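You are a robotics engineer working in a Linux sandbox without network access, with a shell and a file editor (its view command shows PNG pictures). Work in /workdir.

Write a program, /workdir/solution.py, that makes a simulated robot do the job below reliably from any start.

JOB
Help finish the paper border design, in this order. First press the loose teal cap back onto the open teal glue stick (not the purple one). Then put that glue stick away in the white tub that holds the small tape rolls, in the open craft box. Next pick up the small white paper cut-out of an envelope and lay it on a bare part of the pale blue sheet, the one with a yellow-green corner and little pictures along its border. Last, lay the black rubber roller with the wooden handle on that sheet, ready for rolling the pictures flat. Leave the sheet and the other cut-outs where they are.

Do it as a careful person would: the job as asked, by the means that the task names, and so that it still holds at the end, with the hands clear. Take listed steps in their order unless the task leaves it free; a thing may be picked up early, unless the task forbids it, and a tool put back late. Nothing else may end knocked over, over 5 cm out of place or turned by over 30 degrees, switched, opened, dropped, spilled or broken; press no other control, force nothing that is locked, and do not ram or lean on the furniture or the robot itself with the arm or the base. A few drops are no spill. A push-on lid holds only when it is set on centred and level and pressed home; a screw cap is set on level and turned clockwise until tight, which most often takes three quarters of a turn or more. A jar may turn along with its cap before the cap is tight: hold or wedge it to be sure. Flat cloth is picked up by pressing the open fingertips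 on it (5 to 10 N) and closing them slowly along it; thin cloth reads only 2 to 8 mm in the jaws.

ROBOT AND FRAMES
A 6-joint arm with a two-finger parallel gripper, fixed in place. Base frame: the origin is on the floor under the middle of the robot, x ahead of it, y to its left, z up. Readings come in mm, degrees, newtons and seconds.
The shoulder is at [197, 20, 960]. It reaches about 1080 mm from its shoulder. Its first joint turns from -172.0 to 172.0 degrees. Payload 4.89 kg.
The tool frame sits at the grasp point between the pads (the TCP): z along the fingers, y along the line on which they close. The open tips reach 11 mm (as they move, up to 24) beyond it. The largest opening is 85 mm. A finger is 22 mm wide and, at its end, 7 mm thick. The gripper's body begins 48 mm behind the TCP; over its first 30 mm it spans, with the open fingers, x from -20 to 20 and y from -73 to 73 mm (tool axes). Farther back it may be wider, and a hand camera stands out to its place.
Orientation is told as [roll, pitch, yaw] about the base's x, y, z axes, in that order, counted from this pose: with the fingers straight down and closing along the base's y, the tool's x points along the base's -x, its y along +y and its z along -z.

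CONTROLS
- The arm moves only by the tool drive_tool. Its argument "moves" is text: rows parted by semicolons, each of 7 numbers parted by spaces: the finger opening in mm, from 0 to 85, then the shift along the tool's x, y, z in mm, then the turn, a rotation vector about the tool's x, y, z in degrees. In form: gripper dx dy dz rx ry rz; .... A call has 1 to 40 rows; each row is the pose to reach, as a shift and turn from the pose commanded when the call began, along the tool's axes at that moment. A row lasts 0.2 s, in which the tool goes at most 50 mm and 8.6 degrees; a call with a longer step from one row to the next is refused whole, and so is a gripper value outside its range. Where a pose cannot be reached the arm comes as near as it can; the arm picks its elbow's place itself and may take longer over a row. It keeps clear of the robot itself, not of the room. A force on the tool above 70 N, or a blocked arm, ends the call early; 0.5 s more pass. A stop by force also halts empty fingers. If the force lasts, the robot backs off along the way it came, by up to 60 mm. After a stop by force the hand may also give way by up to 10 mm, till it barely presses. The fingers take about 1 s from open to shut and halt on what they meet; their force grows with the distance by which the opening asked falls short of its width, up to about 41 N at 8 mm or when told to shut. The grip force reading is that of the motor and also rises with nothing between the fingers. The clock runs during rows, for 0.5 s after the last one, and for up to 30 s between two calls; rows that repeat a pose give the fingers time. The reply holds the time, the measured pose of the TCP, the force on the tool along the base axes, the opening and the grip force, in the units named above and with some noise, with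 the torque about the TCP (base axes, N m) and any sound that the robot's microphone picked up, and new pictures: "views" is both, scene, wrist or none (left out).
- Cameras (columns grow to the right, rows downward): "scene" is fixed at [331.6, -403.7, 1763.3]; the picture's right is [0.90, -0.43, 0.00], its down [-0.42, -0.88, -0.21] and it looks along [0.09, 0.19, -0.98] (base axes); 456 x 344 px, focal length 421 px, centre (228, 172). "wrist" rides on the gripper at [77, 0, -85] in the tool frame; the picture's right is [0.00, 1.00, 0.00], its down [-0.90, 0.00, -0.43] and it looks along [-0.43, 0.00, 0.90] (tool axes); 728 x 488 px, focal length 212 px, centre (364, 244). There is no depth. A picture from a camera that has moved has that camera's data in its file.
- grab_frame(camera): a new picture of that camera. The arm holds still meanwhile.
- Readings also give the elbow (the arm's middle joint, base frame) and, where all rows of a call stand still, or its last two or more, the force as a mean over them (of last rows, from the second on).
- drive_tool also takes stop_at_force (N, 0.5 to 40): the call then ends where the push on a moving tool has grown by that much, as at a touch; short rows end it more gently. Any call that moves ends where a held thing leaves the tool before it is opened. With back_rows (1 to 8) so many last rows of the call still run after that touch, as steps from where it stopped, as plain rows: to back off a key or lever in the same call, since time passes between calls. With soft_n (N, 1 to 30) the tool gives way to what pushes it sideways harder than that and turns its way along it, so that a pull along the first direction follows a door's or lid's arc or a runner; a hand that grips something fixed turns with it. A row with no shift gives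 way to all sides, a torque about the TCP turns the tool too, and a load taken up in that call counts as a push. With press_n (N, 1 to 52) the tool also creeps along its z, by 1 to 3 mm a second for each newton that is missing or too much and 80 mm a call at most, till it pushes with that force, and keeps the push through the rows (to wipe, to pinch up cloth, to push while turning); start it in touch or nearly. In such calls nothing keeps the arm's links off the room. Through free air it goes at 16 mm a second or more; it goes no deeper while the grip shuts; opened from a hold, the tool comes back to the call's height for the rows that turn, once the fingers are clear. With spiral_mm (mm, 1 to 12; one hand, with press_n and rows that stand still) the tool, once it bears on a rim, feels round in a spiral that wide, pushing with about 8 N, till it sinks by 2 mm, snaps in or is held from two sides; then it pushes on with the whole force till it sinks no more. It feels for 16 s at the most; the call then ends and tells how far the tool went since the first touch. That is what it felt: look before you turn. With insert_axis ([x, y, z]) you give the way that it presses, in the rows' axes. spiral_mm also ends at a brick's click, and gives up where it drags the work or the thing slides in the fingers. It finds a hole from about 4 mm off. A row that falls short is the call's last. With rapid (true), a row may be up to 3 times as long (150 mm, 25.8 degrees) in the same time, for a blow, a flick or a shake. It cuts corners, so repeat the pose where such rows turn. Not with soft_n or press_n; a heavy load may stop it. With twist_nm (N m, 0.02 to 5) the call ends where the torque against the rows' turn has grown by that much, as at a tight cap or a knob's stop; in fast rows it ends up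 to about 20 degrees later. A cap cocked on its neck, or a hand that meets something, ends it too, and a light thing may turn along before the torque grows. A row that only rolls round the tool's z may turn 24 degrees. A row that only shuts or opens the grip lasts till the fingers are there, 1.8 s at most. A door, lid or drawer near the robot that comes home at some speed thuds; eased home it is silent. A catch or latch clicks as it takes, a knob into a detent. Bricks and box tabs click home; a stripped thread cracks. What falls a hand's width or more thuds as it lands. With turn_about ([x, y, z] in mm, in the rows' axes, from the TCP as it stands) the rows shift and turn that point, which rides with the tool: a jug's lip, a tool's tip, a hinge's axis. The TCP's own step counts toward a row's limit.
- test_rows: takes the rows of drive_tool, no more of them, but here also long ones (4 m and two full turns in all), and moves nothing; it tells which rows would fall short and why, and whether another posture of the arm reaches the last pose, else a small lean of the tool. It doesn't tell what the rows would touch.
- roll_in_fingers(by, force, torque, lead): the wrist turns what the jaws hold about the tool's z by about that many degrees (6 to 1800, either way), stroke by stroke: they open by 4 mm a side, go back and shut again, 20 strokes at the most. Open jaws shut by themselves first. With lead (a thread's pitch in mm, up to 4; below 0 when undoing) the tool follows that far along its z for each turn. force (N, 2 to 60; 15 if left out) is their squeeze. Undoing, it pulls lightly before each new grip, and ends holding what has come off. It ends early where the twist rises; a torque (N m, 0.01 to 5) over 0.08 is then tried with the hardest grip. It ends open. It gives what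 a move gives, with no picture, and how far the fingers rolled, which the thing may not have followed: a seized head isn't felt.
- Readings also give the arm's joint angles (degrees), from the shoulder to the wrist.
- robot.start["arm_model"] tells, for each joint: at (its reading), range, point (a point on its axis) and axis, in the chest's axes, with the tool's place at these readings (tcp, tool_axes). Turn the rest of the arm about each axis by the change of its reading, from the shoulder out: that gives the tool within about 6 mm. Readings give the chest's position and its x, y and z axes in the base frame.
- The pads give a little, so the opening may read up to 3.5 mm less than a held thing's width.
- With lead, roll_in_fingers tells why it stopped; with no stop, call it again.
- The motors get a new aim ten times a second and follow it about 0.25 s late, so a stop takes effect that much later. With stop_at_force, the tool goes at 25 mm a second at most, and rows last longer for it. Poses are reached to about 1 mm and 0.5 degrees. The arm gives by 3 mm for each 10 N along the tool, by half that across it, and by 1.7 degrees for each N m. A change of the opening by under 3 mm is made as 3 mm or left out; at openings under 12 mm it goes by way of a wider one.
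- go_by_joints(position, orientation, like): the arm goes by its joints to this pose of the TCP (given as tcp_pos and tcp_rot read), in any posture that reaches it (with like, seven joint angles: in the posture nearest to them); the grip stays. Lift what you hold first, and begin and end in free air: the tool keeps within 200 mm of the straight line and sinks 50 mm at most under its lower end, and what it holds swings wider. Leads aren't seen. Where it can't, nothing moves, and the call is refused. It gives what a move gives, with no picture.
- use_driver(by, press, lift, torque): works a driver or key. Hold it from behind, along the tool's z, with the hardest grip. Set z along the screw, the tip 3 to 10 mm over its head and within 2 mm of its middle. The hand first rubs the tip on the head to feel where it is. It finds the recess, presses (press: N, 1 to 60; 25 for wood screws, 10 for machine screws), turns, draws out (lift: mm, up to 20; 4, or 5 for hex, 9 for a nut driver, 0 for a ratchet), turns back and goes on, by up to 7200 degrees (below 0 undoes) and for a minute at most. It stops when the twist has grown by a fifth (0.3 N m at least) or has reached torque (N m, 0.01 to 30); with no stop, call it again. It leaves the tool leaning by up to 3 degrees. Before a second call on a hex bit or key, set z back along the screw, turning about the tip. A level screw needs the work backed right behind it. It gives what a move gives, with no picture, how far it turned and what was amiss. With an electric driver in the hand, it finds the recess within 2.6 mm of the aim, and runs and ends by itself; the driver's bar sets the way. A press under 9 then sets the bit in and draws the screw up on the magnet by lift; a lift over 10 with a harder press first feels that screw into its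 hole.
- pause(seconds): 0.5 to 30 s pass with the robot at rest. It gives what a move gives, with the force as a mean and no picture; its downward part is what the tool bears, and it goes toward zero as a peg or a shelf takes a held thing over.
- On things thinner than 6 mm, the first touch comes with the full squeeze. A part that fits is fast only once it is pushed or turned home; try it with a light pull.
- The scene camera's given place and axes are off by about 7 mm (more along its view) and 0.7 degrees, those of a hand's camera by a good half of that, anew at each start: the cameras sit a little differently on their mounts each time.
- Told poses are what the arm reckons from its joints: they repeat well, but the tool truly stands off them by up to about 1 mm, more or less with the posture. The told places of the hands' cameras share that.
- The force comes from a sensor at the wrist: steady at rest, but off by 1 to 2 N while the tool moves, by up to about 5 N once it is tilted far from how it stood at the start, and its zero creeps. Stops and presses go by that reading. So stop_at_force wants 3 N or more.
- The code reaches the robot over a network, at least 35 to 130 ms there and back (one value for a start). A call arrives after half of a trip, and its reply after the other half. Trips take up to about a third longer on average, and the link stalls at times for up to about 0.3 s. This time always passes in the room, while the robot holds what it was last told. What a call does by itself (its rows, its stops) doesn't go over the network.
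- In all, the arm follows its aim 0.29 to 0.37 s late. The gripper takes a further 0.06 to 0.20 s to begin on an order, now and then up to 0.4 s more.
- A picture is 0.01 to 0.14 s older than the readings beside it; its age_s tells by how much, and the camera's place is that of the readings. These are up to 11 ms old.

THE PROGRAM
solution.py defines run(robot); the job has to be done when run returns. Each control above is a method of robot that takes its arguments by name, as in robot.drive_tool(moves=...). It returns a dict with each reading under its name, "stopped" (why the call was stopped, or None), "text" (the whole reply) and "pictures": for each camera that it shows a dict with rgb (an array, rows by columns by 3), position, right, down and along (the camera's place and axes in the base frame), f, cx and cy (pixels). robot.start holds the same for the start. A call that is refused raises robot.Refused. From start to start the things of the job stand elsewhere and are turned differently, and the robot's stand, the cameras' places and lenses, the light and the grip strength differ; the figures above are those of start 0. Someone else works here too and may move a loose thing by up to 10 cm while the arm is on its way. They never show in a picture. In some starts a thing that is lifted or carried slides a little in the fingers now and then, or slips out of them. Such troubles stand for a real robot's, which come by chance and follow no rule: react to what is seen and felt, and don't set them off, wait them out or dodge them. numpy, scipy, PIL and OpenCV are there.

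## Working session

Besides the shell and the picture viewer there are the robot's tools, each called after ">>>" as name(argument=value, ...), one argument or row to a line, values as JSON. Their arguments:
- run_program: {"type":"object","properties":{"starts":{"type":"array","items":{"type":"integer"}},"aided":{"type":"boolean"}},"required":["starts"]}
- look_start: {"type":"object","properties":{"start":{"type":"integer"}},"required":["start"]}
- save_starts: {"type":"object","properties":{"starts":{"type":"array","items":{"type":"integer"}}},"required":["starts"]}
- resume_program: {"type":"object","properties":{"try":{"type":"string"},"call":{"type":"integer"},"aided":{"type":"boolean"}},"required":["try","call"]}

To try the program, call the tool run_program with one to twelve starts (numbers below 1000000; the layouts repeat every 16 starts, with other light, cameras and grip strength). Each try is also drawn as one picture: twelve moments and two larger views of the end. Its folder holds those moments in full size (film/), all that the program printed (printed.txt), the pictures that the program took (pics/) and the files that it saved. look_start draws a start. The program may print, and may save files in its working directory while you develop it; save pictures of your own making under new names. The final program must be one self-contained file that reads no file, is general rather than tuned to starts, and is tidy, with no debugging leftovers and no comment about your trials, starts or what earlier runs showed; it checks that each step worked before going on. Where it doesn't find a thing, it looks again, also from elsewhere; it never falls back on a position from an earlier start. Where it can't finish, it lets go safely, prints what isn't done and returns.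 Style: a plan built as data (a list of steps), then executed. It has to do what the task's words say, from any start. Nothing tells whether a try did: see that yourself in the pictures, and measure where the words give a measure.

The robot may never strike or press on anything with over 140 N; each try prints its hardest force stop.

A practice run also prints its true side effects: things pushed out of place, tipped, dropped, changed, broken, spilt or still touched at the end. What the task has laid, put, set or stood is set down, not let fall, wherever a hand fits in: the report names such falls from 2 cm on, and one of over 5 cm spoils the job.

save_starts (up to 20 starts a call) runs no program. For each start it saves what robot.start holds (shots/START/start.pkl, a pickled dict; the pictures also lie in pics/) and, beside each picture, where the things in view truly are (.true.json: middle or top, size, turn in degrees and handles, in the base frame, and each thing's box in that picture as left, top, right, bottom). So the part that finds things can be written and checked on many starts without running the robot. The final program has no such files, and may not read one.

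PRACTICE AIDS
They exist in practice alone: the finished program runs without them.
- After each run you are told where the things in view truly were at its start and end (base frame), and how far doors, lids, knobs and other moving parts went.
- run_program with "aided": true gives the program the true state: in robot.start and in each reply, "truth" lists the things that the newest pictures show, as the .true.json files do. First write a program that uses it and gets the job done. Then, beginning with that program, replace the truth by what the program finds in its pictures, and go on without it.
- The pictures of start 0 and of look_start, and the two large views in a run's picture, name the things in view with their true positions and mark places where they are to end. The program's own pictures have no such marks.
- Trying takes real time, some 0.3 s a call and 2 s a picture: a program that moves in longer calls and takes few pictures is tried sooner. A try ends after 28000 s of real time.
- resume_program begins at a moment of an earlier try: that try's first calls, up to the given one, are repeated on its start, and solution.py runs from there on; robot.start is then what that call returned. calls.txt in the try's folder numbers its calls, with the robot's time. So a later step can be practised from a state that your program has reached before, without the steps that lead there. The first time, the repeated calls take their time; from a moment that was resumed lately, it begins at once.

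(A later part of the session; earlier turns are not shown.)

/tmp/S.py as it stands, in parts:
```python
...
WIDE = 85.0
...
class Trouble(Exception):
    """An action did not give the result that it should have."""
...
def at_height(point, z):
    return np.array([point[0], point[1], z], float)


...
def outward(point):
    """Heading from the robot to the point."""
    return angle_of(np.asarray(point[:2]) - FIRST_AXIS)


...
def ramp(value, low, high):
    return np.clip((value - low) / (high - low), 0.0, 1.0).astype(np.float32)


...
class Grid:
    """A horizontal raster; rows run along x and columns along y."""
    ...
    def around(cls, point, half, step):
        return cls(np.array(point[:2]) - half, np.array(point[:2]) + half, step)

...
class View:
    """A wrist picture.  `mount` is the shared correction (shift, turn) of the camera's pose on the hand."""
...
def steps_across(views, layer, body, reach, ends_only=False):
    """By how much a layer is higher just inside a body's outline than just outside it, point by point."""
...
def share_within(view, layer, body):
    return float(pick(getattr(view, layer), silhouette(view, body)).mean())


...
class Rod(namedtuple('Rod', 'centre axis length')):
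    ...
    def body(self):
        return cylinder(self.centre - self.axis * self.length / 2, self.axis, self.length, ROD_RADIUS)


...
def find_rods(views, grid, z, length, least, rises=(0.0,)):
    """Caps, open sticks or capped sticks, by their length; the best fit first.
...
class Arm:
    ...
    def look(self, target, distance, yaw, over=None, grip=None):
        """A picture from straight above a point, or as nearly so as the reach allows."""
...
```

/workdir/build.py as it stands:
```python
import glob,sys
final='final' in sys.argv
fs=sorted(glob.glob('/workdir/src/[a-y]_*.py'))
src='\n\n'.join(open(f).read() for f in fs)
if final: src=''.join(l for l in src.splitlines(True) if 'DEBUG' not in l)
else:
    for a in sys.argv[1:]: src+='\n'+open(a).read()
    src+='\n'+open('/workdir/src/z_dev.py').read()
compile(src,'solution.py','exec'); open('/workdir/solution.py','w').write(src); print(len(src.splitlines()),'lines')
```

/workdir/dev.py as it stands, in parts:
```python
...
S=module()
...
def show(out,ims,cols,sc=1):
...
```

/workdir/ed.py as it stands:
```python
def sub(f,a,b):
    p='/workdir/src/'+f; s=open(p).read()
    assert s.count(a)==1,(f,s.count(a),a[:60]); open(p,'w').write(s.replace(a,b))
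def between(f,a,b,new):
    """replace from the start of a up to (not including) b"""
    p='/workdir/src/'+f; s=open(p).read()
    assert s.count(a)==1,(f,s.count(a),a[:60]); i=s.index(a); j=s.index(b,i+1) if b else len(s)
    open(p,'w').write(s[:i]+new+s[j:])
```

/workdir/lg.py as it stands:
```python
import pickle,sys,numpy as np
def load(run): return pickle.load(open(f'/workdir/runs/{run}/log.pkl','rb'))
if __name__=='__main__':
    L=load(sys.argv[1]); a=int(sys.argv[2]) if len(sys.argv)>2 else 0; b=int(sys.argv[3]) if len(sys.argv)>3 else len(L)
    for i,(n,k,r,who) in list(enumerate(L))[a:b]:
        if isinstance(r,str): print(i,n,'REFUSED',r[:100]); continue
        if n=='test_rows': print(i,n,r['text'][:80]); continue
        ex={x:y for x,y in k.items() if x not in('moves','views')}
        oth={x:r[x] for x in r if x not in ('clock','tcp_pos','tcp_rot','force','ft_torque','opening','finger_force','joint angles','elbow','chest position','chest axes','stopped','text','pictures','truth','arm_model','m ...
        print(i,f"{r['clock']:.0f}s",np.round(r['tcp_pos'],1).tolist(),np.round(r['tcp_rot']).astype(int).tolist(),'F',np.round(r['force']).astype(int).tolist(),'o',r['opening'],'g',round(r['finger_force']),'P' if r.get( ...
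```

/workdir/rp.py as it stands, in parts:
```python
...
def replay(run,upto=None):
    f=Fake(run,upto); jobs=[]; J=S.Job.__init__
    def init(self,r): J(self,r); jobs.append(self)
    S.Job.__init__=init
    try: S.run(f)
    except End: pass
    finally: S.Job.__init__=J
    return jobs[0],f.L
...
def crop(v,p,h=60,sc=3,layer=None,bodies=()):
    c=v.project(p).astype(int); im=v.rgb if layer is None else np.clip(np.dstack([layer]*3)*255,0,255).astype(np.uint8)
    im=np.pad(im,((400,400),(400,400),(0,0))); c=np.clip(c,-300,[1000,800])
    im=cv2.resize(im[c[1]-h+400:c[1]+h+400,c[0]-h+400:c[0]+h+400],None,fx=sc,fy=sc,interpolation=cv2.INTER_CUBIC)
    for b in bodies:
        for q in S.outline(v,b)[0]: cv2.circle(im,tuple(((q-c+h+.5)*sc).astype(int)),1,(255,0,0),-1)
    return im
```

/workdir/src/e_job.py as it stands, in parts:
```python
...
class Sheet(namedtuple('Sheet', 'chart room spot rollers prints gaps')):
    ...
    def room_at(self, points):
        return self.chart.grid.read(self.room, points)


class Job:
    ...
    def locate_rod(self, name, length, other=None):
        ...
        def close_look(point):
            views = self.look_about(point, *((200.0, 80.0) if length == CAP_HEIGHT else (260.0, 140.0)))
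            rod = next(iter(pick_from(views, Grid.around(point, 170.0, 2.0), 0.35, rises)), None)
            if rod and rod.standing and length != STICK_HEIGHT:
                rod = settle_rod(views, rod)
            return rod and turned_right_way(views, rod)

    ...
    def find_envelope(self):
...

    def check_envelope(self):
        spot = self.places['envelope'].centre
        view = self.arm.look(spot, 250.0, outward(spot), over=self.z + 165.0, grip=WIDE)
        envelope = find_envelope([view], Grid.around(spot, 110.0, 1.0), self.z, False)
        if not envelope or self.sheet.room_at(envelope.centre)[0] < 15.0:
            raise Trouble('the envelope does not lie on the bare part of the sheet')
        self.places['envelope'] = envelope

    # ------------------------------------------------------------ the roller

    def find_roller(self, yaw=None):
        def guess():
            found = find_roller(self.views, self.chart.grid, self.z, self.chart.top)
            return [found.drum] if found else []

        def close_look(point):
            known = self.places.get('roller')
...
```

```bash
cd /workdir && cat > e1.py <<'E'
from ed import *
sub('e_job.py',"Grid.around(point, 170.0, 2.0), 0.35, rises)","Grid.around(point, 170.0, 2.0), 0.5, rises)")
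between('e_job.py','    def check_envelope(self):','    # ------------------------------------------------------------ the roller','''    def check_envelope(self):
        spot = self.places['envelope'].centre
        for distance, turn in ((250.0, 0.0), (215.0, -45.0), (290.0, 45.0)):
            view = self.arm.look(spot, distance, outward(spot) + turn, over=self.z + 165.0, grip=WIDE)
            envelope = find_envelope([view], Grid.around(spot, 110.0, 1.0), self.z, False)
            if envelope and self.sheet.room_at(envelope.centre)[0] > 15.0:
                self.places['envelope'] = envelope
                return
        raise Trouble('the envelope does not lie on the bare part of the sheet')

''')
E
python3 e1.py; python3 build.py
```

```text
2017 lines
```

>>> run_program(
  starts=[2,5,6,0],
)

```text
start 2: the program ran to its end; ended at 257 s after 84 calls; force stops 0; side effects: none; picture: runs/023_start2/film.png
truly, at the start (base frame, mm): glue stick middle [535.0, -455.0, 796.0], turned -90.0 degrees; tape tub middle [533.0, -197.0, 777.0], turned -86.0 degrees; envelope cut-out middle [765.0, -404.0, 750.0], its own corners [[752.0, -377.0, 750.0], [745.0, -428.0, 751.0], [778.0, -433.0, 751.0], [785.0, -381.0, 750.0]], 100% lying open; border sheet middle [613.0, 6.0, 750.0], its own corners [[496.0, 138.0, 750.0], [514.0, -141.0, 750.0], [730.0, -126.0, 750.0], [712.0, 152.0, 750.0]], 100% lying open; rubber roller middle [660.0, -792.0, 762.0], turned 130.0 degrees; paper tape roll middle [525.0, -207.0, 765.0], turned -90.0 degrees; paper tape roll middle [541.0, -159.0, 765.0], turned -90.0 degrees; button tub middle [601.0, -193.0, 777.0], turned -86.0 degrees; compartment box middle [588.0, -193.0, 770.0], turned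 -86.0 degrees; eraser middle [612.0, -215.0, 763.0], turned -82.0 degrees; box latch middle [583.0, -114.0, 779.0], turned to 128.0 degrees (shut 0.0, open 128.0); button middle [581.0, -143.0, 765.0], turned 160.0 degrees; button middle [589.0, -157.0, 762.0], turned -150.0 degrees; box lid middle [598.0, -328.0, 769.0], turned to 188.0 degrees (shut 0.0, open 188.0); button middle [596.0, -142.0, 762.0], turned -100.0 degrees; binder clip jaw middle [638.0, -173.0, 760.0], turned to -0.0 degrees (shut 0.0, open 35.0)
truly, at the end (base frame, mm): glue stick middle [550.0, -236.0, 804.0], turned -57.0 degrees; tape tub middle [533.0, -197.0, 777.0], turned -86.0 degrees; envelope cut-out middle [644.0, 50.0, 751.0], its own corners [[664.0, 27.0, 750.0], [656.0, 79.0, 752.0], [623.0, 74.0, 752.0], [630.0, 22.0, 750.0]], 100% lying open; border sheet middle [613.0, 6.0, 750.0], its own corners [[496.0, 138.0, 750.0], [515.0, -141.0, 750.0], [730.0, -126.0, 750.0], [712.0, 152.0, 750.0]], 100% lying open; rubber roller middle [580.0, 21.0, 763.0], turned -81.0 degrees; tulip vase cut-out middle [511.0, 76.0, 751.0], its own corners [[502.0, 97.0, 751.0], [504.0, 57.0, 750.0], [521.0, 60.0, 752.0], [516.0, 98.0, 750.0]], 100% lying open; laptop cut-out middle [523.0, 128.0, 751.0], its own corners [[499.0, 138.0, 750.0], [499.0, 113.0, 751.0], [555.0, 128.0, 750.0], [551.0, 142.0, 750.0]], 100% lying open; desk cut-out middle [605.0, 140.0, 751.0], its own corners [[569.0, 142.0, 750.0], [576.0, 134.0, 751.0], [630.0, 137.0, 751.0], [639.0, 147.0, 750.0]], 100% lying open; jacket cut-out middle [515.0, 25.0, 751.0], its own corners [[505.0, 43.0, 751.0], [509.0, 9.0, 750.0], [527.0, 20.0, 750.0], [530.0, 39.0, 752.0]], 100% lying open; roller drum middle [591.0, -46.0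, 766.0], turned to 5.7 degrees (shut 0.0, open 360.0); book cut-out middle [514.0, -14.0, 751.0], its own corners [[506.0, -7.0, 751.0], [513.0, -25.0, 750.0], [523.0, -17.0, 750.0], [517.0, -1.0, 751.0]], 100% lying open; backpack cut-out middle [678.0, 137.0, 751.0], its own corners [[647.0, 148.0, 750.0], [666.0, 121.0, 751.0], [701.0, 125.0, 751.0], [706.0, 152.0, 751.0]], 100% lying open; paint marker cap middle [764.0, -65.0, 864.0], turned -56.0 degrees; coffee cup cut-out middle [522.0, -57.0, 751.0], its own corners [[511.0, -50.0, 751.0], [516.0, -64.0, 751.0], [529.0, -65.0, 751.0], [531.0, -51.0, 751.0]], 100% lying open; whiteboard marker cap middle [780.0, -59.0, 871.0], turned -152.0 degrees; permanent marker cap middle [780.0, -77.0, 877.0], turned -90.0 degrees
truly, parts that move: box latch turns from 0 (shut) to 128 (open) degrees: 128 at the start, 128 to 128 on the way, 128 at the end; box lid turns from 0 (shut) to 188 (open) degrees: 188 at the start, 188 to 188 on the way, 188 at the end; binder clip jaw turns from 0 (shut) to 35 (open) degrees: -0 at the start, -0 to -0 on the way, -0 at the end; glue stick paste slides from 0 (shut) to 48 (open) mm: -0 at the start, -0 to -0 on the way, 0 at the end; roller drum turns from 0 (shut) to 360 (open) degrees: 2.9 at the start, 2.9 to 5.7 on the way, 5.7 at the end; glue stick wheel turns from 0 (shut) to 2880 (open) degrees: -0 at the start, -0 to -0 on the way, -0 at the end; glue stick wheel turns from 0 (shut) to 2880 (open) degrees: -0 at the start, -0 to -0 on the way, 0 at the end; binder clip jaw turns from 0 (shut) to 35 (open) degrees: -0 at the start, -0 to -0 on the way, -0 at the end
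Done: look over the table.
Done: press the cap onto the teal glue stick.
Done: put the glue stick in the tape tub.
Done: lay the envelope on the sheet.
Done: lay the roller on the sheet.

start 5: the program ran to its end; ended at 315 s after 107 calls; force stops 0; side effects: none; picture: runs/023_start5/film.png
truly, at the start (base frame, mm): glue stick middle [435.0, -355.0, 796.0], turned -90.0 degrees; tape tub middle [433.0, -97.0, 777.0], turned -86.0 degrees; envelope cut-out middle [665.0, -304.0, 750.0], its own corners [[652.0, -277.0, 750.0], [645.0, -328.0, 751.0], [678.0, -333.0, 751.0], [685.0, -281.0, 750.0]], 100% lying open; border sheet middle [513.0, 106.0, 750.0], its own corners [[396.0, 238.0, 750.0], [414.0, -41.0, 750.0], [630.0, -26.0, 750.0], [612.0, 252.0, 750.0]], 100% lying open; rubber roller middle [423.0, -681.0, 762.0], turned -70.0 degrees; paper tape roll middle [425.0, -107.0, 765.0], turned -90.0 degrees; paper tape roll middle [441.0, -59.0, 765.0], turned -90.0 degrees; button tub middle [501.0, -93.0, 777.0], turned -86.0 degrees; box latch middle [483.0, -14.0, 779.0], turned to 128.0 degrees (shut 0.0, open 128.0); compartment box middle [488.0, -93.0, 770.0], turned -86.0 degrees; eraser middle [512.0, -115.0, 763.0], turned -82.0 degrees; button middle [489.0, -57.0, 762.0], turned -150.0 degrees; button middle [496.0, -42.0, 762.0], turned -100.0 degrees; box lid middle [498.0, -228.0, 769.0], turned to 188.0 degrees (shut 0.0, open 188.0); binder clip jaw middle [538.0, -73.0, 760.0], turned to -0.0 degrees (shut 0.0, open 35.0); binder clip jaw middle [537.0, -55.0, 760.0], turned to -0.0 degrees (shut 0.0, open 35.0)
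truly, at the end (base frame, mm): glue stick middle [452.0, -138.0, 804.0], turned -42.0 degrees; tape tub middle [433.0, -97.0, 777.0], turned -86.0 degrees; envelope cut-out middle [552.0, 146.0, 751.0], its own corners [[569.0, 172.0, 750.0], [521.0, 151.0, 752.0], [535.0, 120.0, 752.0], [583.0, 141.0, 750.0]], 100% lying open; border sheet middle [513.0, 105.0, 750.0], its own corners [[397.0, 238.0, 750.0], [414.0, -41.0, 750.0], [629.0, -28.0, 750.0], [612.0, 251.0, 750.0]], 100% lying open; rubber roller middle [484.0, 130.0, 763.0], turned -80.0 degrees; desk cut-out middle [506.0, 240.0, 751.0], its own corners [[469.0, 242.0, 750.0], [477.0, 234.0, 751.0], [531.0, 237.0, 751.0], [540.0, 246.0, 750.0]], 100% lying open; laptop cut-out middle [424.0, 228.0, 751.0], its own corners [[400.0, 238.0, 750.0], [400.0, 213.0, 751.0], [456.0, 227.0, 750.0], [452.0, 241.0, 750.0]], 100% lying open; tulip vase cut-out middle [411.0, 176.0, 751.0], its own corners [[403.0, 197.0, 751.0], [404.0, 157.0, 750.0], [422.0, 159.0, 752.0], [416.0, 198.0, 750.0]], 100% lying open; jacket cut-out middle [416.0, 125.0, 751.0], its own corners [[405.0, 143.0, 751.0], [409.0, 108.0, 750.0], [427.0, 120.0, 750.0], [430.0, 138.0, 752.0]], 100% lying open; roller drum middle [496.0, 64.0, 766.0], turned to 110.8 degrees (shut 0.0, open 360.0); backpack cut-out middle [579.0, 236.0, 751.0], its own corners [[547.0, 247.0, 750.0], [567.0, 220.0, 751.0], [602.0, 224.0, 751.0], [606.0, 251.0, 751.0]], 100% lying open; book cut-out middle [414.0, 86.0, 751.0], its own corners [[406.0, 93.0, 751.0], [413.0, 75.0, 750.0], [423.0, 83.0, 750.0], [417.0, 99.0, 751.0]], 100% lying open; paint marker cap middle [664.0, 35.0, 864.0], turned -56.0 degrees; whiteboard marker cap middle [680.0, 41.0, 871.0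], turned -152.0 degrees; coffee cup cut-out middle [421.0, 43.0, 751.0], its own corners [[411.0, 50.0, 751.0], [415.0, 36.0, 751.0], [428.0, 35.0, 751.0], [430.0, 49.0, 751.0]], 100% lying open; permanent marker cap middle [680.0, 23.0, 877.0], turned -90.0 degrees
truly, parts that move: box latch turns from 0 (shut) to 128 (open) degrees: 128 at the start, 128 to 128 on the way, 128 at the end; box lid turns from 0 (shut) to 188 (open) degrees: 188 at the start, 188 to 188 on the way, 188 at the end; binder clip jaw turns from 0 (shut) to 35 (open) degrees: -0 at the start, -0 to -0 on the way, -0 at the end; binder clip jaw turns from 0 (shut) to 35 (open) degrees: -0 at the start, -0 to -0 on the way, -0 at the end; glue stick paste slides from 0 (shut) to 48 (open) mm: -0 at the start, -0 to -0 on the way, 0 at the end; glue stick wheel turns from 0 (shut) to 2880 (open) degrees: -0 at the start, -0 to -0 on the way, -0 at the end; binder clip jaw turns from 0 (shut) to 35 (open) degrees: -0 at the start, -0 to -0 on the way, -0 at the end; roller drum turns from 0 (shut) to 360 (open) degrees: 2.9 at the start, 2.9 to 110.9 on the way, 110.8 at the end
Done: look over the table.
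Done: press the cap onto the teal glue stick.
Done: put the glue stick in the tape tub.
Done: lay the envelope on the sheet.
Trouble: the roller is not in the fingers.
Trouble: a move ended early: stopped in row 14: the held thing left the tool; the commanded pose is now the measured one.
Trouble: the roller is not in the fingers.
Done: lay the roller on the sheet.

start 6: the program ran to its end; ended at 257 s after 84 calls; force stops 0; side effects: none; picture: runs/023_start6/film.png
truly, at the start (base frame, mm): glue stick middle [535.0, -405.0, 796.0], turned -90.0 degrees; tape tub middle [533.0, -147.0, 777.0], turned -86.0 degrees; envelope cut-out middle [765.0, -354.0, 750.0], its own corners [[752.0, -327.0, 750.0], [745.0, -378.0, 751.0], [778.0, -383.0, 751.0], [785.0, -331.0, 750.0]], 100% lying open; border sheet middle [613.0, 56.0, 750.0], its own corners [[496.0, 188.0, 750.0], [514.0, -91.0, 750.0], [730.0, -76.0, 750.0], [712.0, 202.0, 750.0]], 100% lying open; rubber roller middle [615.0, -590.0, 762.0], turned 102.0 degrees; permanent marker cap middle [780.0, -26.0, 877.0], turned -90.0 degrees; paint marker cap middle [764.0, -15.0, 864.0], turned -56.0 degrees; box latch middle [583.0, -63.0, 779.0], turned to 128.0 degrees (shut 0.0, open 128.0); ballpoint pen cap middle [794.0, -63.0, 876.0], turned -53.0 degrees; whiteboard marker cap middle [780.0, -9.0, 871.0], turned -152.0 degrees; highlighter cap middle [764.0, -35.0, 848.0], turned 59.0 degrees; gel pen cap middle [808.0, -53.0, 882.0], turned -8.0 degrees; button middle [581.0, -93.0, 765.0], turned 160.0 degrees; paper tape roll middle [541.0, -109.0, 765.0], turned -90.0 degrees; felt pen cap middle [819.0, -16.0, 894.0], turned 89.0 degrees; felt pen cap middle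 [808.0, 1.0, 886.0], turned 139.0 degrees
truly, at the end (base frame, mm): glue stick middle [551.0, -188.0, 804.0], turned -40.0 degrees; tape tub middle [533.0, -147.0, 777.0], turned -86.0 degrees; envelope cut-out middle [642.0, 109.0, 751.0], its own corners [[664.0, 88.0, 750.0], [652.0, 139.0, 752.0], [619.0, 132.0, 752.0], [631.0, 80.0, 750.0]], 100% lying open; border sheet middle [613.0, 56.0, 750.0], its own corners [[496.0, 188.0, 750.0], [514.0, -91.0, 750.0], [730.0, -76.0, 750.0], [712.0, 202.0, 750.0]], 100% lying open; rubber roller middle [579.0, 78.0, 763.0], turned -80.0 degrees; laptop cut-out middle [523.0, 178.0, 751.0], its own corners [[499.0, 188.0, 750.0], [499.0, 163.0, 751.0], [555.0, 178.0, 750.0], [551.0, 192.0, 750.0]], 100% lying open; tulip vase cut-out middle [511.0, 126.0, 751.0], its own corners [[502.0, 148.0, 751.0], [504.0, 107.0, 750.0], [521.0, 110.0, 752.0], [516.0, 148.0, 750.0]], 100% lying open; desk cut-out middle [605.0, 190.0, 751.0], its own corners [[569.0, 193.0, 750.0], [576.0, 184.0, 751.0], [630.0, 187.0, 751.0], [639.0, 197.0, 750.0]], 100% lying open; jacket cut-out middle [515.0, 76.0, 751.0], its own corners [[505.0, 93.0, 751.0], [509.0, 59.0, 750.0], [527.0, 70.0, 750.0], [530.0, 89.0, 752.0]], 100% lying open; roller drum middle [590.0, 12.0, 766.0], turned to 4.6 degrees (shut 0.0, open 360.0); book cut-out middle [514.0, 36.0, 751.0], its own corners [[506.0, 43.0, 751.0], [513.0, 25.0, 750.0], [523.0, 33.0, 750.0], [517.0, 49.0, 751.0]], 100% lying open; backpack cut-out middle [678.0, 187.0, 751.0], its own corners [[647.0, 198.0, 750.0], [666.0, 171.0, 751.0], [701.0, 175.0, 751.0], [706.0, 202.0, 751.0]], 100% lying open; paint marker cap middle [764.0, -15.0, 864.0], turned -56.0 degrees; coffee cup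 cut-out middle [522.0, -7.0, 751.0], its own corners [[511.0, 0.0, 751.0], [516.0, -14.0, 751.0], [529.0, -15.0, 751.0], [531.0, -1.0, 751.0]], 100% lying open; whiteboard marker cap middle [780.0, -9.0, 871.0], turned -152.0 degrees; box latch middle [583.0, -63.0, 779.0], turned to 128.0 degrees (shut 0.0, open 128.0)
truly, parts that move: box latch turns from 0 (shut) to 128 (open) degrees: 128 at the start, 128 to 128 on the way, 128 at the end; box lid turns from 0 (shut) to 188 (open) degrees: 188 at the start, 188 to 188 on the way, 188 at the end; roller drum turns from 0 (shut) to 360 (open) degrees: 2.9 at the start, 2.9 to 4.6 on the way, 4.6 at the end; glue stick paste slides from 0 (shut) to 48 (open) mm: -0 at the start, -0 to -0 on the way, 0 at the end; glue stick wheel turns from 0 (shut) to 2880 (open) degrees: -0 at the start, -0 to -0 on the way, -0 at the end; glue stick wheel turns from 0 (shut) to 2880 (open) degrees: -0 at the start, -0 to -0 on the way, -0 at the end; glue stick wheel turns from 0 (shut) to 2880 (open) degrees: -0 at the start, -0 to -0 on the way, 0 at the end; binder clip jaw turns from 0 (shut) to 35 (open) degrees: -0 at the start, -0 to -0 on the way, -0 at the end
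Done: look over the table.
Done: press the cap onto the teal glue stick.
Done: put the glue stick in the tape tub.
Done: lay the envelope on the sheet.
Done: lay the roller on the sheet.

start 0: the program ran to its end; ended at 923 s after 283 calls; force stops 0; side effects: none; picture: runs/023_start0/film.png
truly, at the start (base frame, mm): glue stick middle [485.0, -355.0, 796.0], turned -90.0 degrees; tape tub middle [483.0, -97.0, 777.0], turned -86.0 degrees; envelope cut-out middle [715.0, -304.0, 750.0], its own corners [[702.0, -277.0, 750.0], [695.0, -328.0, 751.0], [728.0, -333.0, 751.0], [735.0, -281.0, 750.0]], 100% lying open; border sheet middle [563.0, 106.0, 750.0], its own corners [[446.0, 238.0, 750.0], [464.0, -41.0, 750.0], [680.0, -26.0, 750.0], [662.0, 252.0, 750.0]], 100% lying open; rubber roller middle [485.0, -561.0, 762.0], turned -152.0 degrees; glue stick cap middle [462.0, -405.0, 832.0], turned -90.0 degrees; glue stick middle [462.0, -405.0, 796.0], turned -90.0 degrees; roller drum middle [426.0, -592.0, 766.0], turned to 2.9 degrees (shut 0.0, open 360.0); glue stick paste middle [485.0, -355.0, 797.0], slid to -0.0 (shut 0.0, open 48.0); glue stick wheel middle [485.0, -355.0, 756.0], turned to -0.0 degrees (shut 0.0, open 2880.0)
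truly, at the end (base frame, mm): glue stick middle [485.0, -355.0, 796.0], turned -90.0 degrees; tape tub middle [483.0, -97.0, 777.0], turned -86.0 degrees; envelope cut-out middle [715.0, -304.0, 750.0], its own corners [[703.0, -276.0, 750.0], [694.0, -328.0, 751.0], [728.0, -334.0, 751.0], [737.0, -282.0, 750.0]], 100% lying open; border sheet middle [563.0, 106.0, 750.0], its own corners [[446.0, 238.0, 750.0], [464.0, -41.0, 750.0], [680.0, -26.0, 750.0], [662.0, 252.0, 750.0]], 100% lying open; rubber roller middle [485.0, -561.0, 762.0], turned -152.0 degrees; glue stick cap middle [763.0, -354.0, 764.0], turned -153.0 degrees; camera cut-out middle [716.0, -415.0, 750.0], its own corners [[708.0, -393.0, 750.0], [699.0, -430.0, 751.0], [721.0, -436.0, 751.0], [730.0, -399.0, 750.0]], 100% lying open; paper burnisher middle [735.0, -550.0, 753.0], turned -78.0 degrees; clock cut-out middle [649.0, -427.0, 750.0], its own corners [[638.0, -410.0, 750.0], [631.0, -431.0, 751.0], [659.0, -442.0, 751.0], [665.0, -417.0, 750.0]], 100% lying open; lined note slip middle [825.0, -605.0, 750.0], its own corners [[793.0, -538.0, 750.0], [782.0, -665.0, 750.0], [857.0, -672.0, 750.0], [868.0, -545.0, 750.0]], 100% lying open; plant cut-out middle [661.0, -550.0, 750.0], its own corners [[640.0, -551.0, 750.0], [644.0, -562.0, 750.0], [677.0, -558.0, 751.0], [669.0, -533.0, 750.0]], 100% lying open; shoe cut-out middle [635.0, -371.0, 750.0], its own corners [[620.0, -358.0, 750.0], [637.0, -395.0, 751.0], [647.0, -361.0, 750.0], [639.0, -349.0, 750.0]], 100% lying open; cap cut-out middle [591.0, -406.0, 750.0], its own corners [[582.0, -389.0, 750.0], [584.0, -429.0, 751.0], [604.0, -402.0, 750.0], [598.0, -391.0, 750.0]], 100% lying open; lamp cut-out middle [724.0, -224.0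, 750.0], its own corners [[714.0, -197.0, 750.0], [711.0, -229.0, 750.0], [742.0, -236.0, 750.0], [729.0, -200.0, 750.0]], 100% lying open; rubber stamp middle [840.0, -735.0, 789.0], turned -75.0 degrees; glue stick cap middle [462.0, -405.0, 832.0], turned -90.0 degrees
truly, parts that move: roller drum turns from 0 (shut) to 360 (open) degrees: 2.9 at the start, 2.9 to 2.9 on the way, 2.9 at the end; glue stick paste slides from 0 (shut) to 48 (open) mm: -0 at the start, -0 to -0 on the way, -0 at the end; glue stick wheel turns from 0 (shut) to 2880 (open) degrees: -0 at the start, -0 to -0 on the way, -0 at the end; box lid turns from 0 (shut) to 188 (open) degrees: 188 at the start, 188 to 188 on the way, 188 at the end; box latch turns from 0 (shut) to 128 (open) degrees: 128 at the start, 128 to 128 on the way, 128 at the end; glue stick wheel turns from 0 (shut) to 2880 (open) degrees: -0 at the start, -0 to -0 on the way, -0 at the end; glue stick wheel turns from 0 (shut) to 2880 (open) degrees: -0 at the start, -0 to -0 on the way, -0 at the end; binder clip jaw turns from 0 (shut) to 35 (open) degrees: -0 at the start, -0 to -0 on the way, -0 at the end
Done: look over the table.
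Trouble: a move ended early: stopped in row 12: the held thing left the tool; the commanded pose is now the measured one.
Trouble: the cap is not in the fingers.
solution.py:867: RuntimeWarning: overflow encountered in multiply
  return np.clip((outside - inside) * self.grid.step, -500.0, 500.0)
Trouble: the cap is nowhere to be seen.
Trouble: the cap is nowhere to be seen.
Trouble: the cap is nowhere to be seen.
Trouble: a move ended early: stopped in row 10: the held thing left the tool; the commanded pose is now the measured one.
Trouble: the cap is not in the fingers.
Trouble: the cap is nowhere to be seen.
Trouble: the cap is nowhere to be seen.
Trouble: the cap is nowhere to be seen.
Trouble: the cap is nowhere to be seen.
Trouble: the cap is nowhere to be seen.
Not done: press the cap onto the teal glue stick; put the glue stick in the tape tub; lay the envelope on the sheet; lay the roller on the sheet.
```

```bash
cd /workdir && python3 lg.py 023_start0 18 200 | grep -v 'survey' | cut -c1-190
```

```text
18 73s [940.4, -249.9, 871.5] [1, -5, -21] F [0, 0, 0] o 85.2 g 0 P    look<look_about<close_look<locate<locate
19 76s [850.0, -299.8, 815.4] [0, 0, -20] F [0, 1, 0] o 50.0 g 0 P    take_standing<take_cap
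20 78s [848.4, -298.9, 782.8] [0, 0, -21] F [1, 1, 0] o 50.0 g 0   {'stop_at_force': 4.0}  feel<take_standing<take_cap
21 80s [849.2, -299.5, 782.8] [0, 0, -21] F [0, 0, -1] o 25.6 g 41 P    jaws<grip_rod<take_standing<take_cap
22 84s [651.9, -322.9, 812.4] [0, 0, 19] F [0, 1, 0] o 9.6 g 0  stopped in row 12: the held thing left the tool; t   carry<see_neck<set_cap_on
23 86s [652.1, -323.1, 812.2] [0, 0, 19] F [1, 0, -1] o 30.0 g 0     jaws<clear_hand<<genexpr><back_off
24 88s [651.5, -322.7, 984.9] [0, 0, 19] F [1, 0, -1] o 30.0 g 0     clear_hand<<genexpr><back_off
25 93s [643.6, -379.8, 924.3] [0, 0, -70] F [0, 0, 0] o 85.2 g 0 P    look<look_about<close_look<locate<locate
26 96s [379.4, -474.4, 924.5] [0, 0, -70] F [1, 0, 0] o 85.2 g 0 P    look<look_about<close_look<locate<locate
27 99s [681.7, -429.1, 864.1] [0, 0, -29] F [0, 0, 0] o 85.2 g 0 P    look<look_about<close_look<locate<locate
28 102s [757.1, -289.8, 865.3] [0, 0, -28] F [0, 0, 0] o 85.2 g 0 P    look<look_about<close_look<locate<locate
37 134s [923.7, -252.4, 864.3] [0, -1, -21] F [0, 0, -1] o 85.2 g 0 P    look<look_about<close_look<locate<locate
38 136s [866.2, -399.8, 866.0] [0, -1, -21] F [1, 1, -1] o 85.2 g 0 P    look<look_about<close_look<locate<locate
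39 138s [840.5, -426.7, 864.6] [0, 0, -24] F [1, 0, 0] o 85.2 g 0 P    look<look_about<close_look<locate<locate
40 140s [904.6, -279.3, 864.0] [0, 0, -24] F [0, 1, 0] o 85.2 g 0 P    look<look_about<close_look<locate<locate
47 166s [867.2, -399.9, 866.2] [0, -1, -21] F [1, 0, -1] o 85.2 g 0 P    look<look_about<close_look<locate<locate
48 169s [924.9, -251.5, 866.6] [0, -1, -21] F [0, 0, 0] o 85.2 g 0 P    look<look_about<close_look<locate<locate
49 171s [904.5, -281.6, 864.7] [0, 0, -24] F [0, 1, 0] o 85.2 g 0 P    look<look_about<close_look<locate<locate
50 174s [841.7, -427.7, 864.3] [0, 0, -23] F [0, 0, 0] o 85.2 g 0 P    look<look_about<close_look<locate<locate
51 176s [817.4, -414.5, 984.3] [0, 0, -23] F [0, 1, -1] o 85.2 g 0     clear_hand<<genexpr><back_off
52 179s [643.8, -377.7, 924.6] [0, 0, -70] F [0, 0, -1] o 85.2 g 0 P    look<look_about<close_look<locate<locate
53 182s [380.8, -474.8, 924.8] [0, 0, -70] F [0, 1, 0] o 85.2 g 0 P    look<look_about<close_look<locate<locate
54 186s [682.3, -431.2, 864.1] [0, 0, -29] F [0, 0, 0] o 85.2 g 0 P    look<look_about<close_look<locate<locate
55 188s [757.5, -289.7, 864.3] [0, 0, -28] F [0, 0, -1] o 85.2 g 0 P    look<look_about<close_look<locate<locate
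64 219s [926.1, -249.3, 865.1] [0, -1, -21] F [0, 1, -1] o 85.2 g 0 P    look<look_about<close_look<locate<locate
65 222s [866.2, -400.0, 865.6] [0, -1, -21] F [0, 0, -1] o 85.2 g 0 P    look<look_about<close_look<locate<locate
72 248s [926.6, -251.0, 864.8] [0, -1, -21] F [0, 0, -1] o 85.2 g 0 P    look<look_about<close_look<locate<locate
73 250s [867.3, -401.6, 864.9] [0, -1, -21] F [1, 1, 0] o 85.2 g 0 P    look<look_about<close_look<locate<locate
74 252s [836.7, -431.2, 865.1] [0, 0, -24] F [0, 1, -1] o 85.2 g 0 P    look<look_about<close_look<locate<locate
75 254s [901.5, -285.9, 864.2] [0, 0, -24] F [1, 0, 0] o 85.2 g 0 P    look<look_about<close_look<locate<locate
76 257s [878.3, -277.0, 984.7] [0, 0, -24] F [0, 0, 0] o 85.2 g 0     clear_hand<<genexpr><back_off
77 260s [644.2, -379.9, 924.4] [0, 0, -70] F [1, 1, 0] o 85.2 g 0 P    look<look_about<close_look<locate<locate
78 263s [380.0, -473.8, 923.8] [0, 0, -70] F [1, 0, -1] o 85.2 g 0 P    look<look_about<close_look<locate<locate
79 267s [681.5, -430.3, 864.9] [0, 0, -29] F [1, 0, 0] o 85.2 g 0 P    look<look_about<close_look<locate<locate
80 269s [757.5, -289.4, 864.9] [0, 0, -29] F [0, 1, -1] o 85.2 g 0 P    look<look_about<close_look<locate<locate
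89 300s [924.8, -251.1, 865.6] [0, -1, -21] F [1, 0, -1] o 85.2 g 0 P    look<look_about<close_look<locate<locate
90 303s [866.3, -399.4, 865.5] [0, -1, -21] F [1, 0, 0] o 85.2 g 0 P    look<look_about<close_look<locate<locate
91 305s [841.8, -426.7, 864.2] [0, 0, -24] F [0, 0, 0] o 85.2 g 0 P    look<look_about<close_look<locate<locate
92 307s [905.8, -280.0, 865.1] [0, 0, -24] F [0, 0, 0] o 85.2 g 0 P    look<look_about<close_look<locate<locate
99 332s [866.0, -398.6, 865.1] [0, -1, -21] F [1, 0, -1] o 85.2 g 0 P    look<look_about<close_look<locate<locate
100 335s [924.4, -251.0, 865.8] [0, -1, -21] F [0, -1, 0] o 85.2 g 0 P    look<look_about<close_look<locate<locate
101 338s [889.6, -241.1, 984.4] [0, 0, -21] F [0, 0, 0] o 85.2 g 0     clear_hand<<genexpr><back_off
102 341s [645.3, -378.1, 924.5] [0, 0, -70] F [0, 0, 0] o 85.2 g 0 P    look<look_about<close_look<locate<locate
103 344s [381.5, -474.2, 923.7] [0, 0, -70] F [0, 0, -1] o 85.2 g 0 P    look<look_about<close_look<locate<locate
104 347s [681.7, -429.4, 865.3] [0, 0, -28] F [0, 0, 0] o 85.2 g 0 P    look<look_about<close_look<locate<locate
105 350s [758.2, -290.2, 864.4] [0, 0, -28] F [0, 0, -1] o 85.2 g 0 P    look<look_about<close_look<locate<locate
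114 381s [924.2, -252.4, 865.6] [0, -1, -21] F [0, 0, -1] o 85.2 g 0 P    look<look_about<close_look<locate<locate
115 384s [866.1, -399.9, 866.1] [0, -1, -21] F [1, 0, -1] o 85.2 g 0 P    look<look_about<close_look<locate<locate
122 409s [924.4, -251.1, 865.8] [0, -1, -21] F [0, 0, 0] o 85.2 g 0 P    look<look_about<close_look<locate<locate
123 412s [866.6, -400.7, 865.8] [0, -1, -21] F [1, 0, -1] o 85.2 g 0 P    look<look_about<close_look<locate<locate
124 414s [839.5, -427.4, 865.1] [0, 0, -24] F [1, 0, 0] o 85.2 g 0 P    look<look_about<close_look<locate<locate
125 416s [904.2, -280.3, 865.0] [0, 0, -24] F [1, 0, 0] o 85.2 g 0 P    look<look_about<close_look<locate<locate
126 test_rows every row is in reach
127 421s [809.1, -330.2, 899.8] [0, -38, 54] F [0, 0, 0] o 40.4 g 0     take_fallen<tip_over<find_upright<take_c
128 422s [803.8, -333.4, 812.4] [0, -40, 59] F [0, 0, 0] o 40.4 g 0     take_fallen<tip_over<find_upright<take_c
129 426s [817.8, -308.9, 778.1] [0, -40, 60] F [0, 0, 0] o 40.4 g 0   {'stop_at_force': 3.0}  feel<take_fallen<tip_over<find_upright<t
130 427s [817.8, -309.0, 778.2] [0, -40, 60] F [0, 0, 0] o 26.0 g 40 P    jaws<grip_rod<take_fallen<tip_over<find_
131 431s [832.1, -284.0, 792.2] [0, 50, 59] F [2, -1, -2] o 26.0 g 41     tip_over<find_upright<take_cap
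132 433s [831.8, -285.0, 775.6] [0, 50, 59] F [3, -1, -1] o 26.0 g 41  stopped in row 6: the force on the tool changed by {'stop_at_force': 3.0}  feel<lower<tip_over<find_upright<take_ca
133 434s [831.8, -285.0, 775.6] [0, 50, 59] F [2, -1, -1] o 43.6 g 0     jaws<let_go<tip_over<find_upright<take_c
134 436s [849.4, -255.2, 804.4] [0, 50, 59] F [2, -1, -2] o 43.6 g 0     let_go<tip_over<find_upright<take_cap
135 438s [863.4, -232.5, 820.4] [0, 50, 59] F [1, -1, -2] o 43.6 g 0     clear_hand<tip_over<find_upright<take_ca
136 441s [835.9, -224.7, 985.2] [0, 0, 59] F [0, 0, 0] o 43.6 g 0     clear_hand<tip_over<find_upright<take_ca
137 446s [923.2, -249.8, 865.6] [0, -1, -21] F [0, 0, 0] o 85.2 g 0 P    look<look_about<close_look<locate<locate
138 448s [865.5, -399.2, 865.7] [0, -1, -21] F [1, 1, -1] o 85.2 g 0 P    look<look_about<close_look<locate<locate
139 test_rows every row is in reach
140 453s [809.0, -337.0, 899.9] [0, -38, 55] F [0, 0, 0] o 40.0 g 0     take_fallen<tip_over<find_upright<take_c
141 454s [805.0, -333.4, 811.3] [0, -40, 60] F [-1, -1, 0] o 40.0 g 0     take_fallen<tip_over<find_upright<take_c
142 458s [820.2, -308.4, 777.3] [0, -40, 60] F [0, 0, 0] o 40.0 g 0   {'stop_at_force': 3.0}  feel<take_fallen<tip_over<find_upright<t
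143 460s [820.3, -308.5, 777.5] [0, -40, 60] F [-1, 0, 0] o 25.6 g 41 P    jaws<grip_rod<take_fallen<tip_over<find_
144 463s [833.5, -283.4, 791.2] [0, 50, 59] F [2, 0, -2] o 25.6 g 41     tip_over<find_upright<take_cap
145 465s [834.2, -284.5, 775.9] [0, 50, 60] F [2, 0, -1] o 25.6 g 40  stopped in row 6: the force on the tool changed by {'stop_at_force': 3.0}  feel<lower<tip_over<find_upright<take_ca
146 467s [834.2, -284.5, 776.0] [0, 50, 60] F [2, 0, -2] o 44.4 g 0     jaws<let_go<tip_over<find_upright<take_c
147 469s [851.6, -254.3, 804.6] [0, 50, 60] F [2, -1, -2] o 44.4 g 0     let_go<tip_over<find_upright<take_cap
148 470s [864.3, -231.1, 821.1] [0, 50, 60] F [1, -1, -1] o 44.4 g 0     clear_hand<tip_over<find_upright<take_ca
149 474s [842.0, -224.2, 984.4] [0, 0, 60] F [0, 0, -1] o 44.4 g 0     clear_hand<tip_over<find_upright<take_ca
150 478s [924.9, -249.7, 865.0] [0, -1, -21] F [1, 0, 0] o 85.2 g 0 P    look<look_about<close_look<locate<locate
151 480s [867.4, -398.6, 866.1] [0, -1, -21] F [1, 0, -1] o 85.2 g 0 P    look<look_about<close_look<locate<locate
152 483s [827.7, -297.2, 814.8] [0, 0, -21] F [1, 0, -1] o 50.4 g 0 P    take_standing<take_cap
153 486s [825.6, -296.4, 782.7] [0, 0, -21] F [0, 0, 0] o 50.4 g 0   {'stop_at_force': 4.0}  feel<take_standing<take_cap
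154 488s [825.7, -296.4, 782.8] [0, 0, -21] F [0, 0, -1] o 25.6 g 41 P    jaws<grip_rod<take_standing<take_cap
155 491s [664.7, -319.7, 811.8] [0, 0, -1] F [0, 0, -1] o 10.4 g 0  stopped in row 10: the held thing left the tool; t   carry<see_neck<set_cap_on
156 493s [664.6, -319.9, 812.0] [0, 0, -1] F [0, 0, -1] o 30.4 g 0     jaws<clear_hand<<genexpr><back_off
157 495s [664.3, -319.6, 984.1] [0, 0, -1] F [0, 1, -1] o 30.4 g 0     clear_hand<<genexpr><back_off
158 499s [644.6, -378.2, 924.9] [0, 0, -70] F [0, 0, -1] o 85.2 g 0 P    look<look_about<close_look<locate<locate
159 502s [381.9, -475.1, 924.7] [0, 0, -70] F [1, 0, 0] o 85.2 g 0 P    look<look_about<close_look<locate<locate
160 506s [694.8, -426.6, 863.9] [0, 0, -28] F [0, 0, 0] o 85.2 g 0 P    look<look_about<close_look<locate<locate
161 508s [770.4, -285.0, 865.0] [0, 0, -28] F [1, 0, 0] o 85.2 g 0 P    look<look_about<close_look<locate<locate
162 512s [698.5, -306.7, 816.0] [0, 0, -25] F [1, 0, 0] o 50.4 g 0 P    take_standing<bring_to_open<find_upright
163 514s [699.7, -307.2, 784.5] [0, 0, -26] F [0, 0, 0] o 50.4 g 0   {'stop_at_force': 4.0}  feel<take_standing<bring_to_open<find_up
164 516s [699.7, -307.2, 784.6] [0, 0, -26] F [1, 0, -1] o 26.0 g 41 P    jaws<grip_rod<take_standing<bring_to_ope
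165 520s [761.7, -353.7, 814.4] [0, 0, 54] F [0, 0, 0] o 26.0 g 40     carry<set_down<bring_to_open<find_uprigh
166 522s [762.9, -353.5, 784.2] [0, 0, 54] F [1, 0, 0] o 26.0 g 40  stopped in row 9: the force on the tool changed by {'stop_at_force': 3.0}  feel<lower<set_down<bring_to_open<find_u
167 524s [762.8, -353.5, 784.1] [0, 0, 54] F [1, 0, 0] o 44.0 g 0     jaws<let_go<set_down<bring_to_open<find_
168 526s [762.5, -353.4, 829.0] [0, 0, 54] F [1, 1, -1] o 44.0 g 0     let_go<set_down<bring_to_open<find_uprig
169 530s [867.8, -316.4, 864.8] [0, 0, -27] F [0, 0, 0] o 84.8 g 0 P    look<look_about<close_look<locate<locate
170 532s [795.9, -460.9, 864.9] [0, 0, -26] F [0, 0, -1] o 84.8 g 0 P    look<look_about<close_look<locate<locate
179 563s [868.2, -316.9, 864.8] [0, 0, -26] F [1, 0, 0] o 84.8 g 0 P    look<look_about<close_look<locate<locate
180 565s [795.7, -460.9, 865.0] [0, 0, -27] F [1, 0, -1] o 84.8 g 0 P    look<look_about<close_look<locate<locate
187 592s [868.4, -316.5, 864.8] [0, 0, -27] F [1, 0, -1] o 84.8 g 0 P    look<look_about<close_look<locate<locate
188 594s [796.3, -460.9, 864.7] [0, 0, -27] F [0, 0, 0] o 84.8 g 0 P    look<look_about<close_look<locate<locate
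189 597s [792.8, -458.6, 984.9] [0, 0, -27] F [0, -1, -1] o 84.8 g 0     clear_hand<<genexpr><back_off
190 600s [643.1, -378.5, 924.2] [0, 0, -70] F [0, 0, -1] o 84.8 g 0 P    look<look_about<close_look<locate<locate
191 602s [380.9, -474.7, 924.5] [0, 0, -70] F [1, 0, -1] o 84.8 g 0 P    look<look_about<close_look<locate<locate
192 607s [795.7, -461.4, 862.5] [0, 0, -27] F [1, 0, -1] o 84.8 g 0 P    look<look_about<close_look<locate<locate
193 609s [866.6, -316.8, 864.0] [0, 0, -27] F [1, 0, -1] o 84.8 g 0 P    look<look_about<close_look<locate<locate
```

View /workdir/runs/023_start0/film.png

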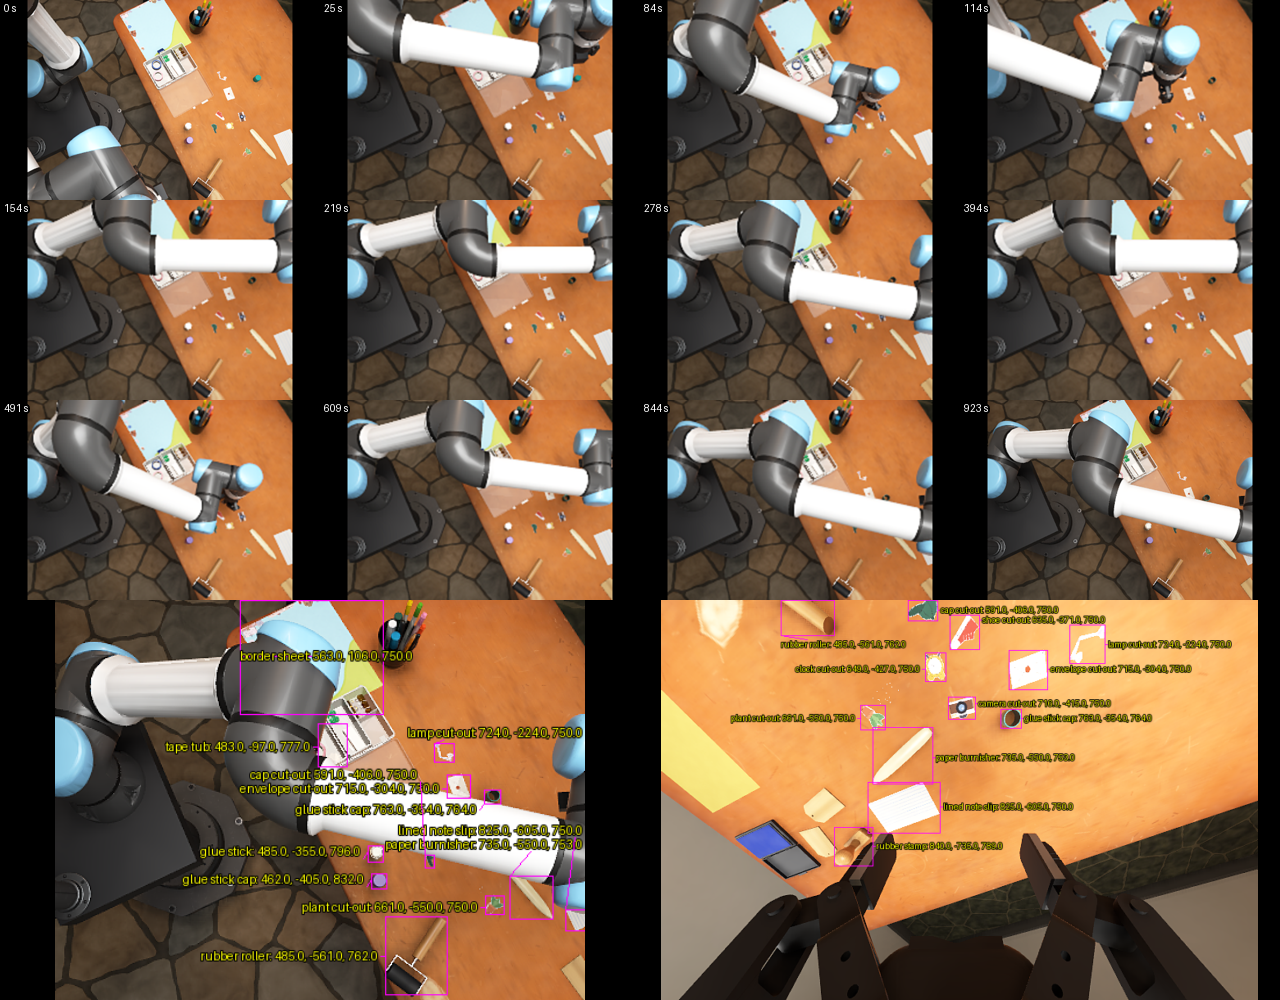

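```bash
cd /workdir && cat > t_inv4.py <<'E'
from rp import *
job,L=replay('023_start0',17); z=job.z; mount=job.arm.mount; pickle.dump((mount,z),open('v/cal023.pkl','wb'))
V=lambda i:S.View(L[i][2],mount)
S.DEBUG=True
ims=[]
for a,p in ((27,(826,-297)),(37,(826,-297)),(124,(826,-297)),(137,(826,-297)),(160,(700,-307)),(169,(763,-354))):
    vs=[V(a),V(a+1)]; print(a)
    r=S.find_rods(vs,S.Grid.around(np.array(p,float),170.,2.),z,28.,0.0,(0.,14.,35.))
    c=S.at_height(p,z+14)
    for v in vs:
        ims+= [crop(v,c,32,3,bodies=[r[0].body()] if r else []),crop(v,c,32,3,v.aqua),crop(v,c,32,3,v.deep),crop(v,c,32,3,v.coolness*2+.5)]
    if r: print('   ',[[round(S.share_within(v,l,r[0].body()),2) for v in vs] for l in ('aqua','deep')],S.ramp(S.steps_across(vs,'tint',r[0].body(),1.5),.02,.07).mean())
show('v/a.png',ims,8)
E
python3 t_inv4.py
```

```text
Done: look over the table.
27
[]
37
[(0.21, 0.12, [825.0, -298.0, 764.0], [0.0, 0.0, 1.0]), (0.21, 0.12, [825.0, -298.0, 764.0], [0.0, 0.0, 1.0]), (0.11, 0.07, [825.0, -298.0, 762.0], [0.33, 0.94, 0.0]), (0.08, 0.06, [826.0, -301.0, 774.0], [-0.25, 0.94, 0.24])]
    [[0.07, 0.07], [0.99, 0.96]] 0.8788354
124
[(0.89, 0.51, [825.0, -298.0, 764.0], [0.0, 0.0, 1.0]), (0.44, 0.3, [826.0, -298.0, 762.0], [0.41, 0.91, 0.0]), (0.41, 0.29, [824.0, -304.0, 774.0], [0.11, 0.95, 0.31]), (0.16, 0.14, [832.0, -285.0, 762.0], [0.49, 0.87, 0.0])]
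    [[0.13, 0.01], [0.99, 0.99]] 0.90514374
137
[(1.95, 1.0, [826.0, -297.0, 762.0], [0.51, 0.86, 0.0]), (1.15, 0.71, [826.0, -297.0, 764.0], [0.0, 0.0, 1.0]), (0.24, 0.21, [835.0, -279.0, 800.0], [0.5, 0.76, 0.41])]
    [[0.84, 0.89], [1.0, 0.99]] 1.0
160
[(1.16, 0.77, [700.0, -307.0, 764.0], [0.0, 0.0, 1.0]), (1.16, 0.77, [700.0, -307.0, 764.0], [0.0, 0.0, 1.0]), (0.9, 0.65, [702.0, -308.0, 775.0], [-0.96, 0.26, -0.12]), (0.79, 0.58, [701.0, -307.0, 762.0], [0.45, 0.9, 0.0])]
    [[0.64, 0.56], [0.98, 0.95]] 0.7660269
169
[(0.07, 0.04, [763.0, -354.0, 764.0], [0.0, 0.0, 1.0]), (0.06, 0.04, [763.0, -354.0, 764.0], [0.0, 0.0, 1.0]), (0.02, 0.02, [763.0, -353.0, 765.0], [0.42, 0.86, 0.3]), (0.0, 0.0, [760.0, -359.0, 800.0], [0.0, 0.0, 1.0])]
    [[0.05, 0.06], [1.0, 0.96]] 0.8888641
```

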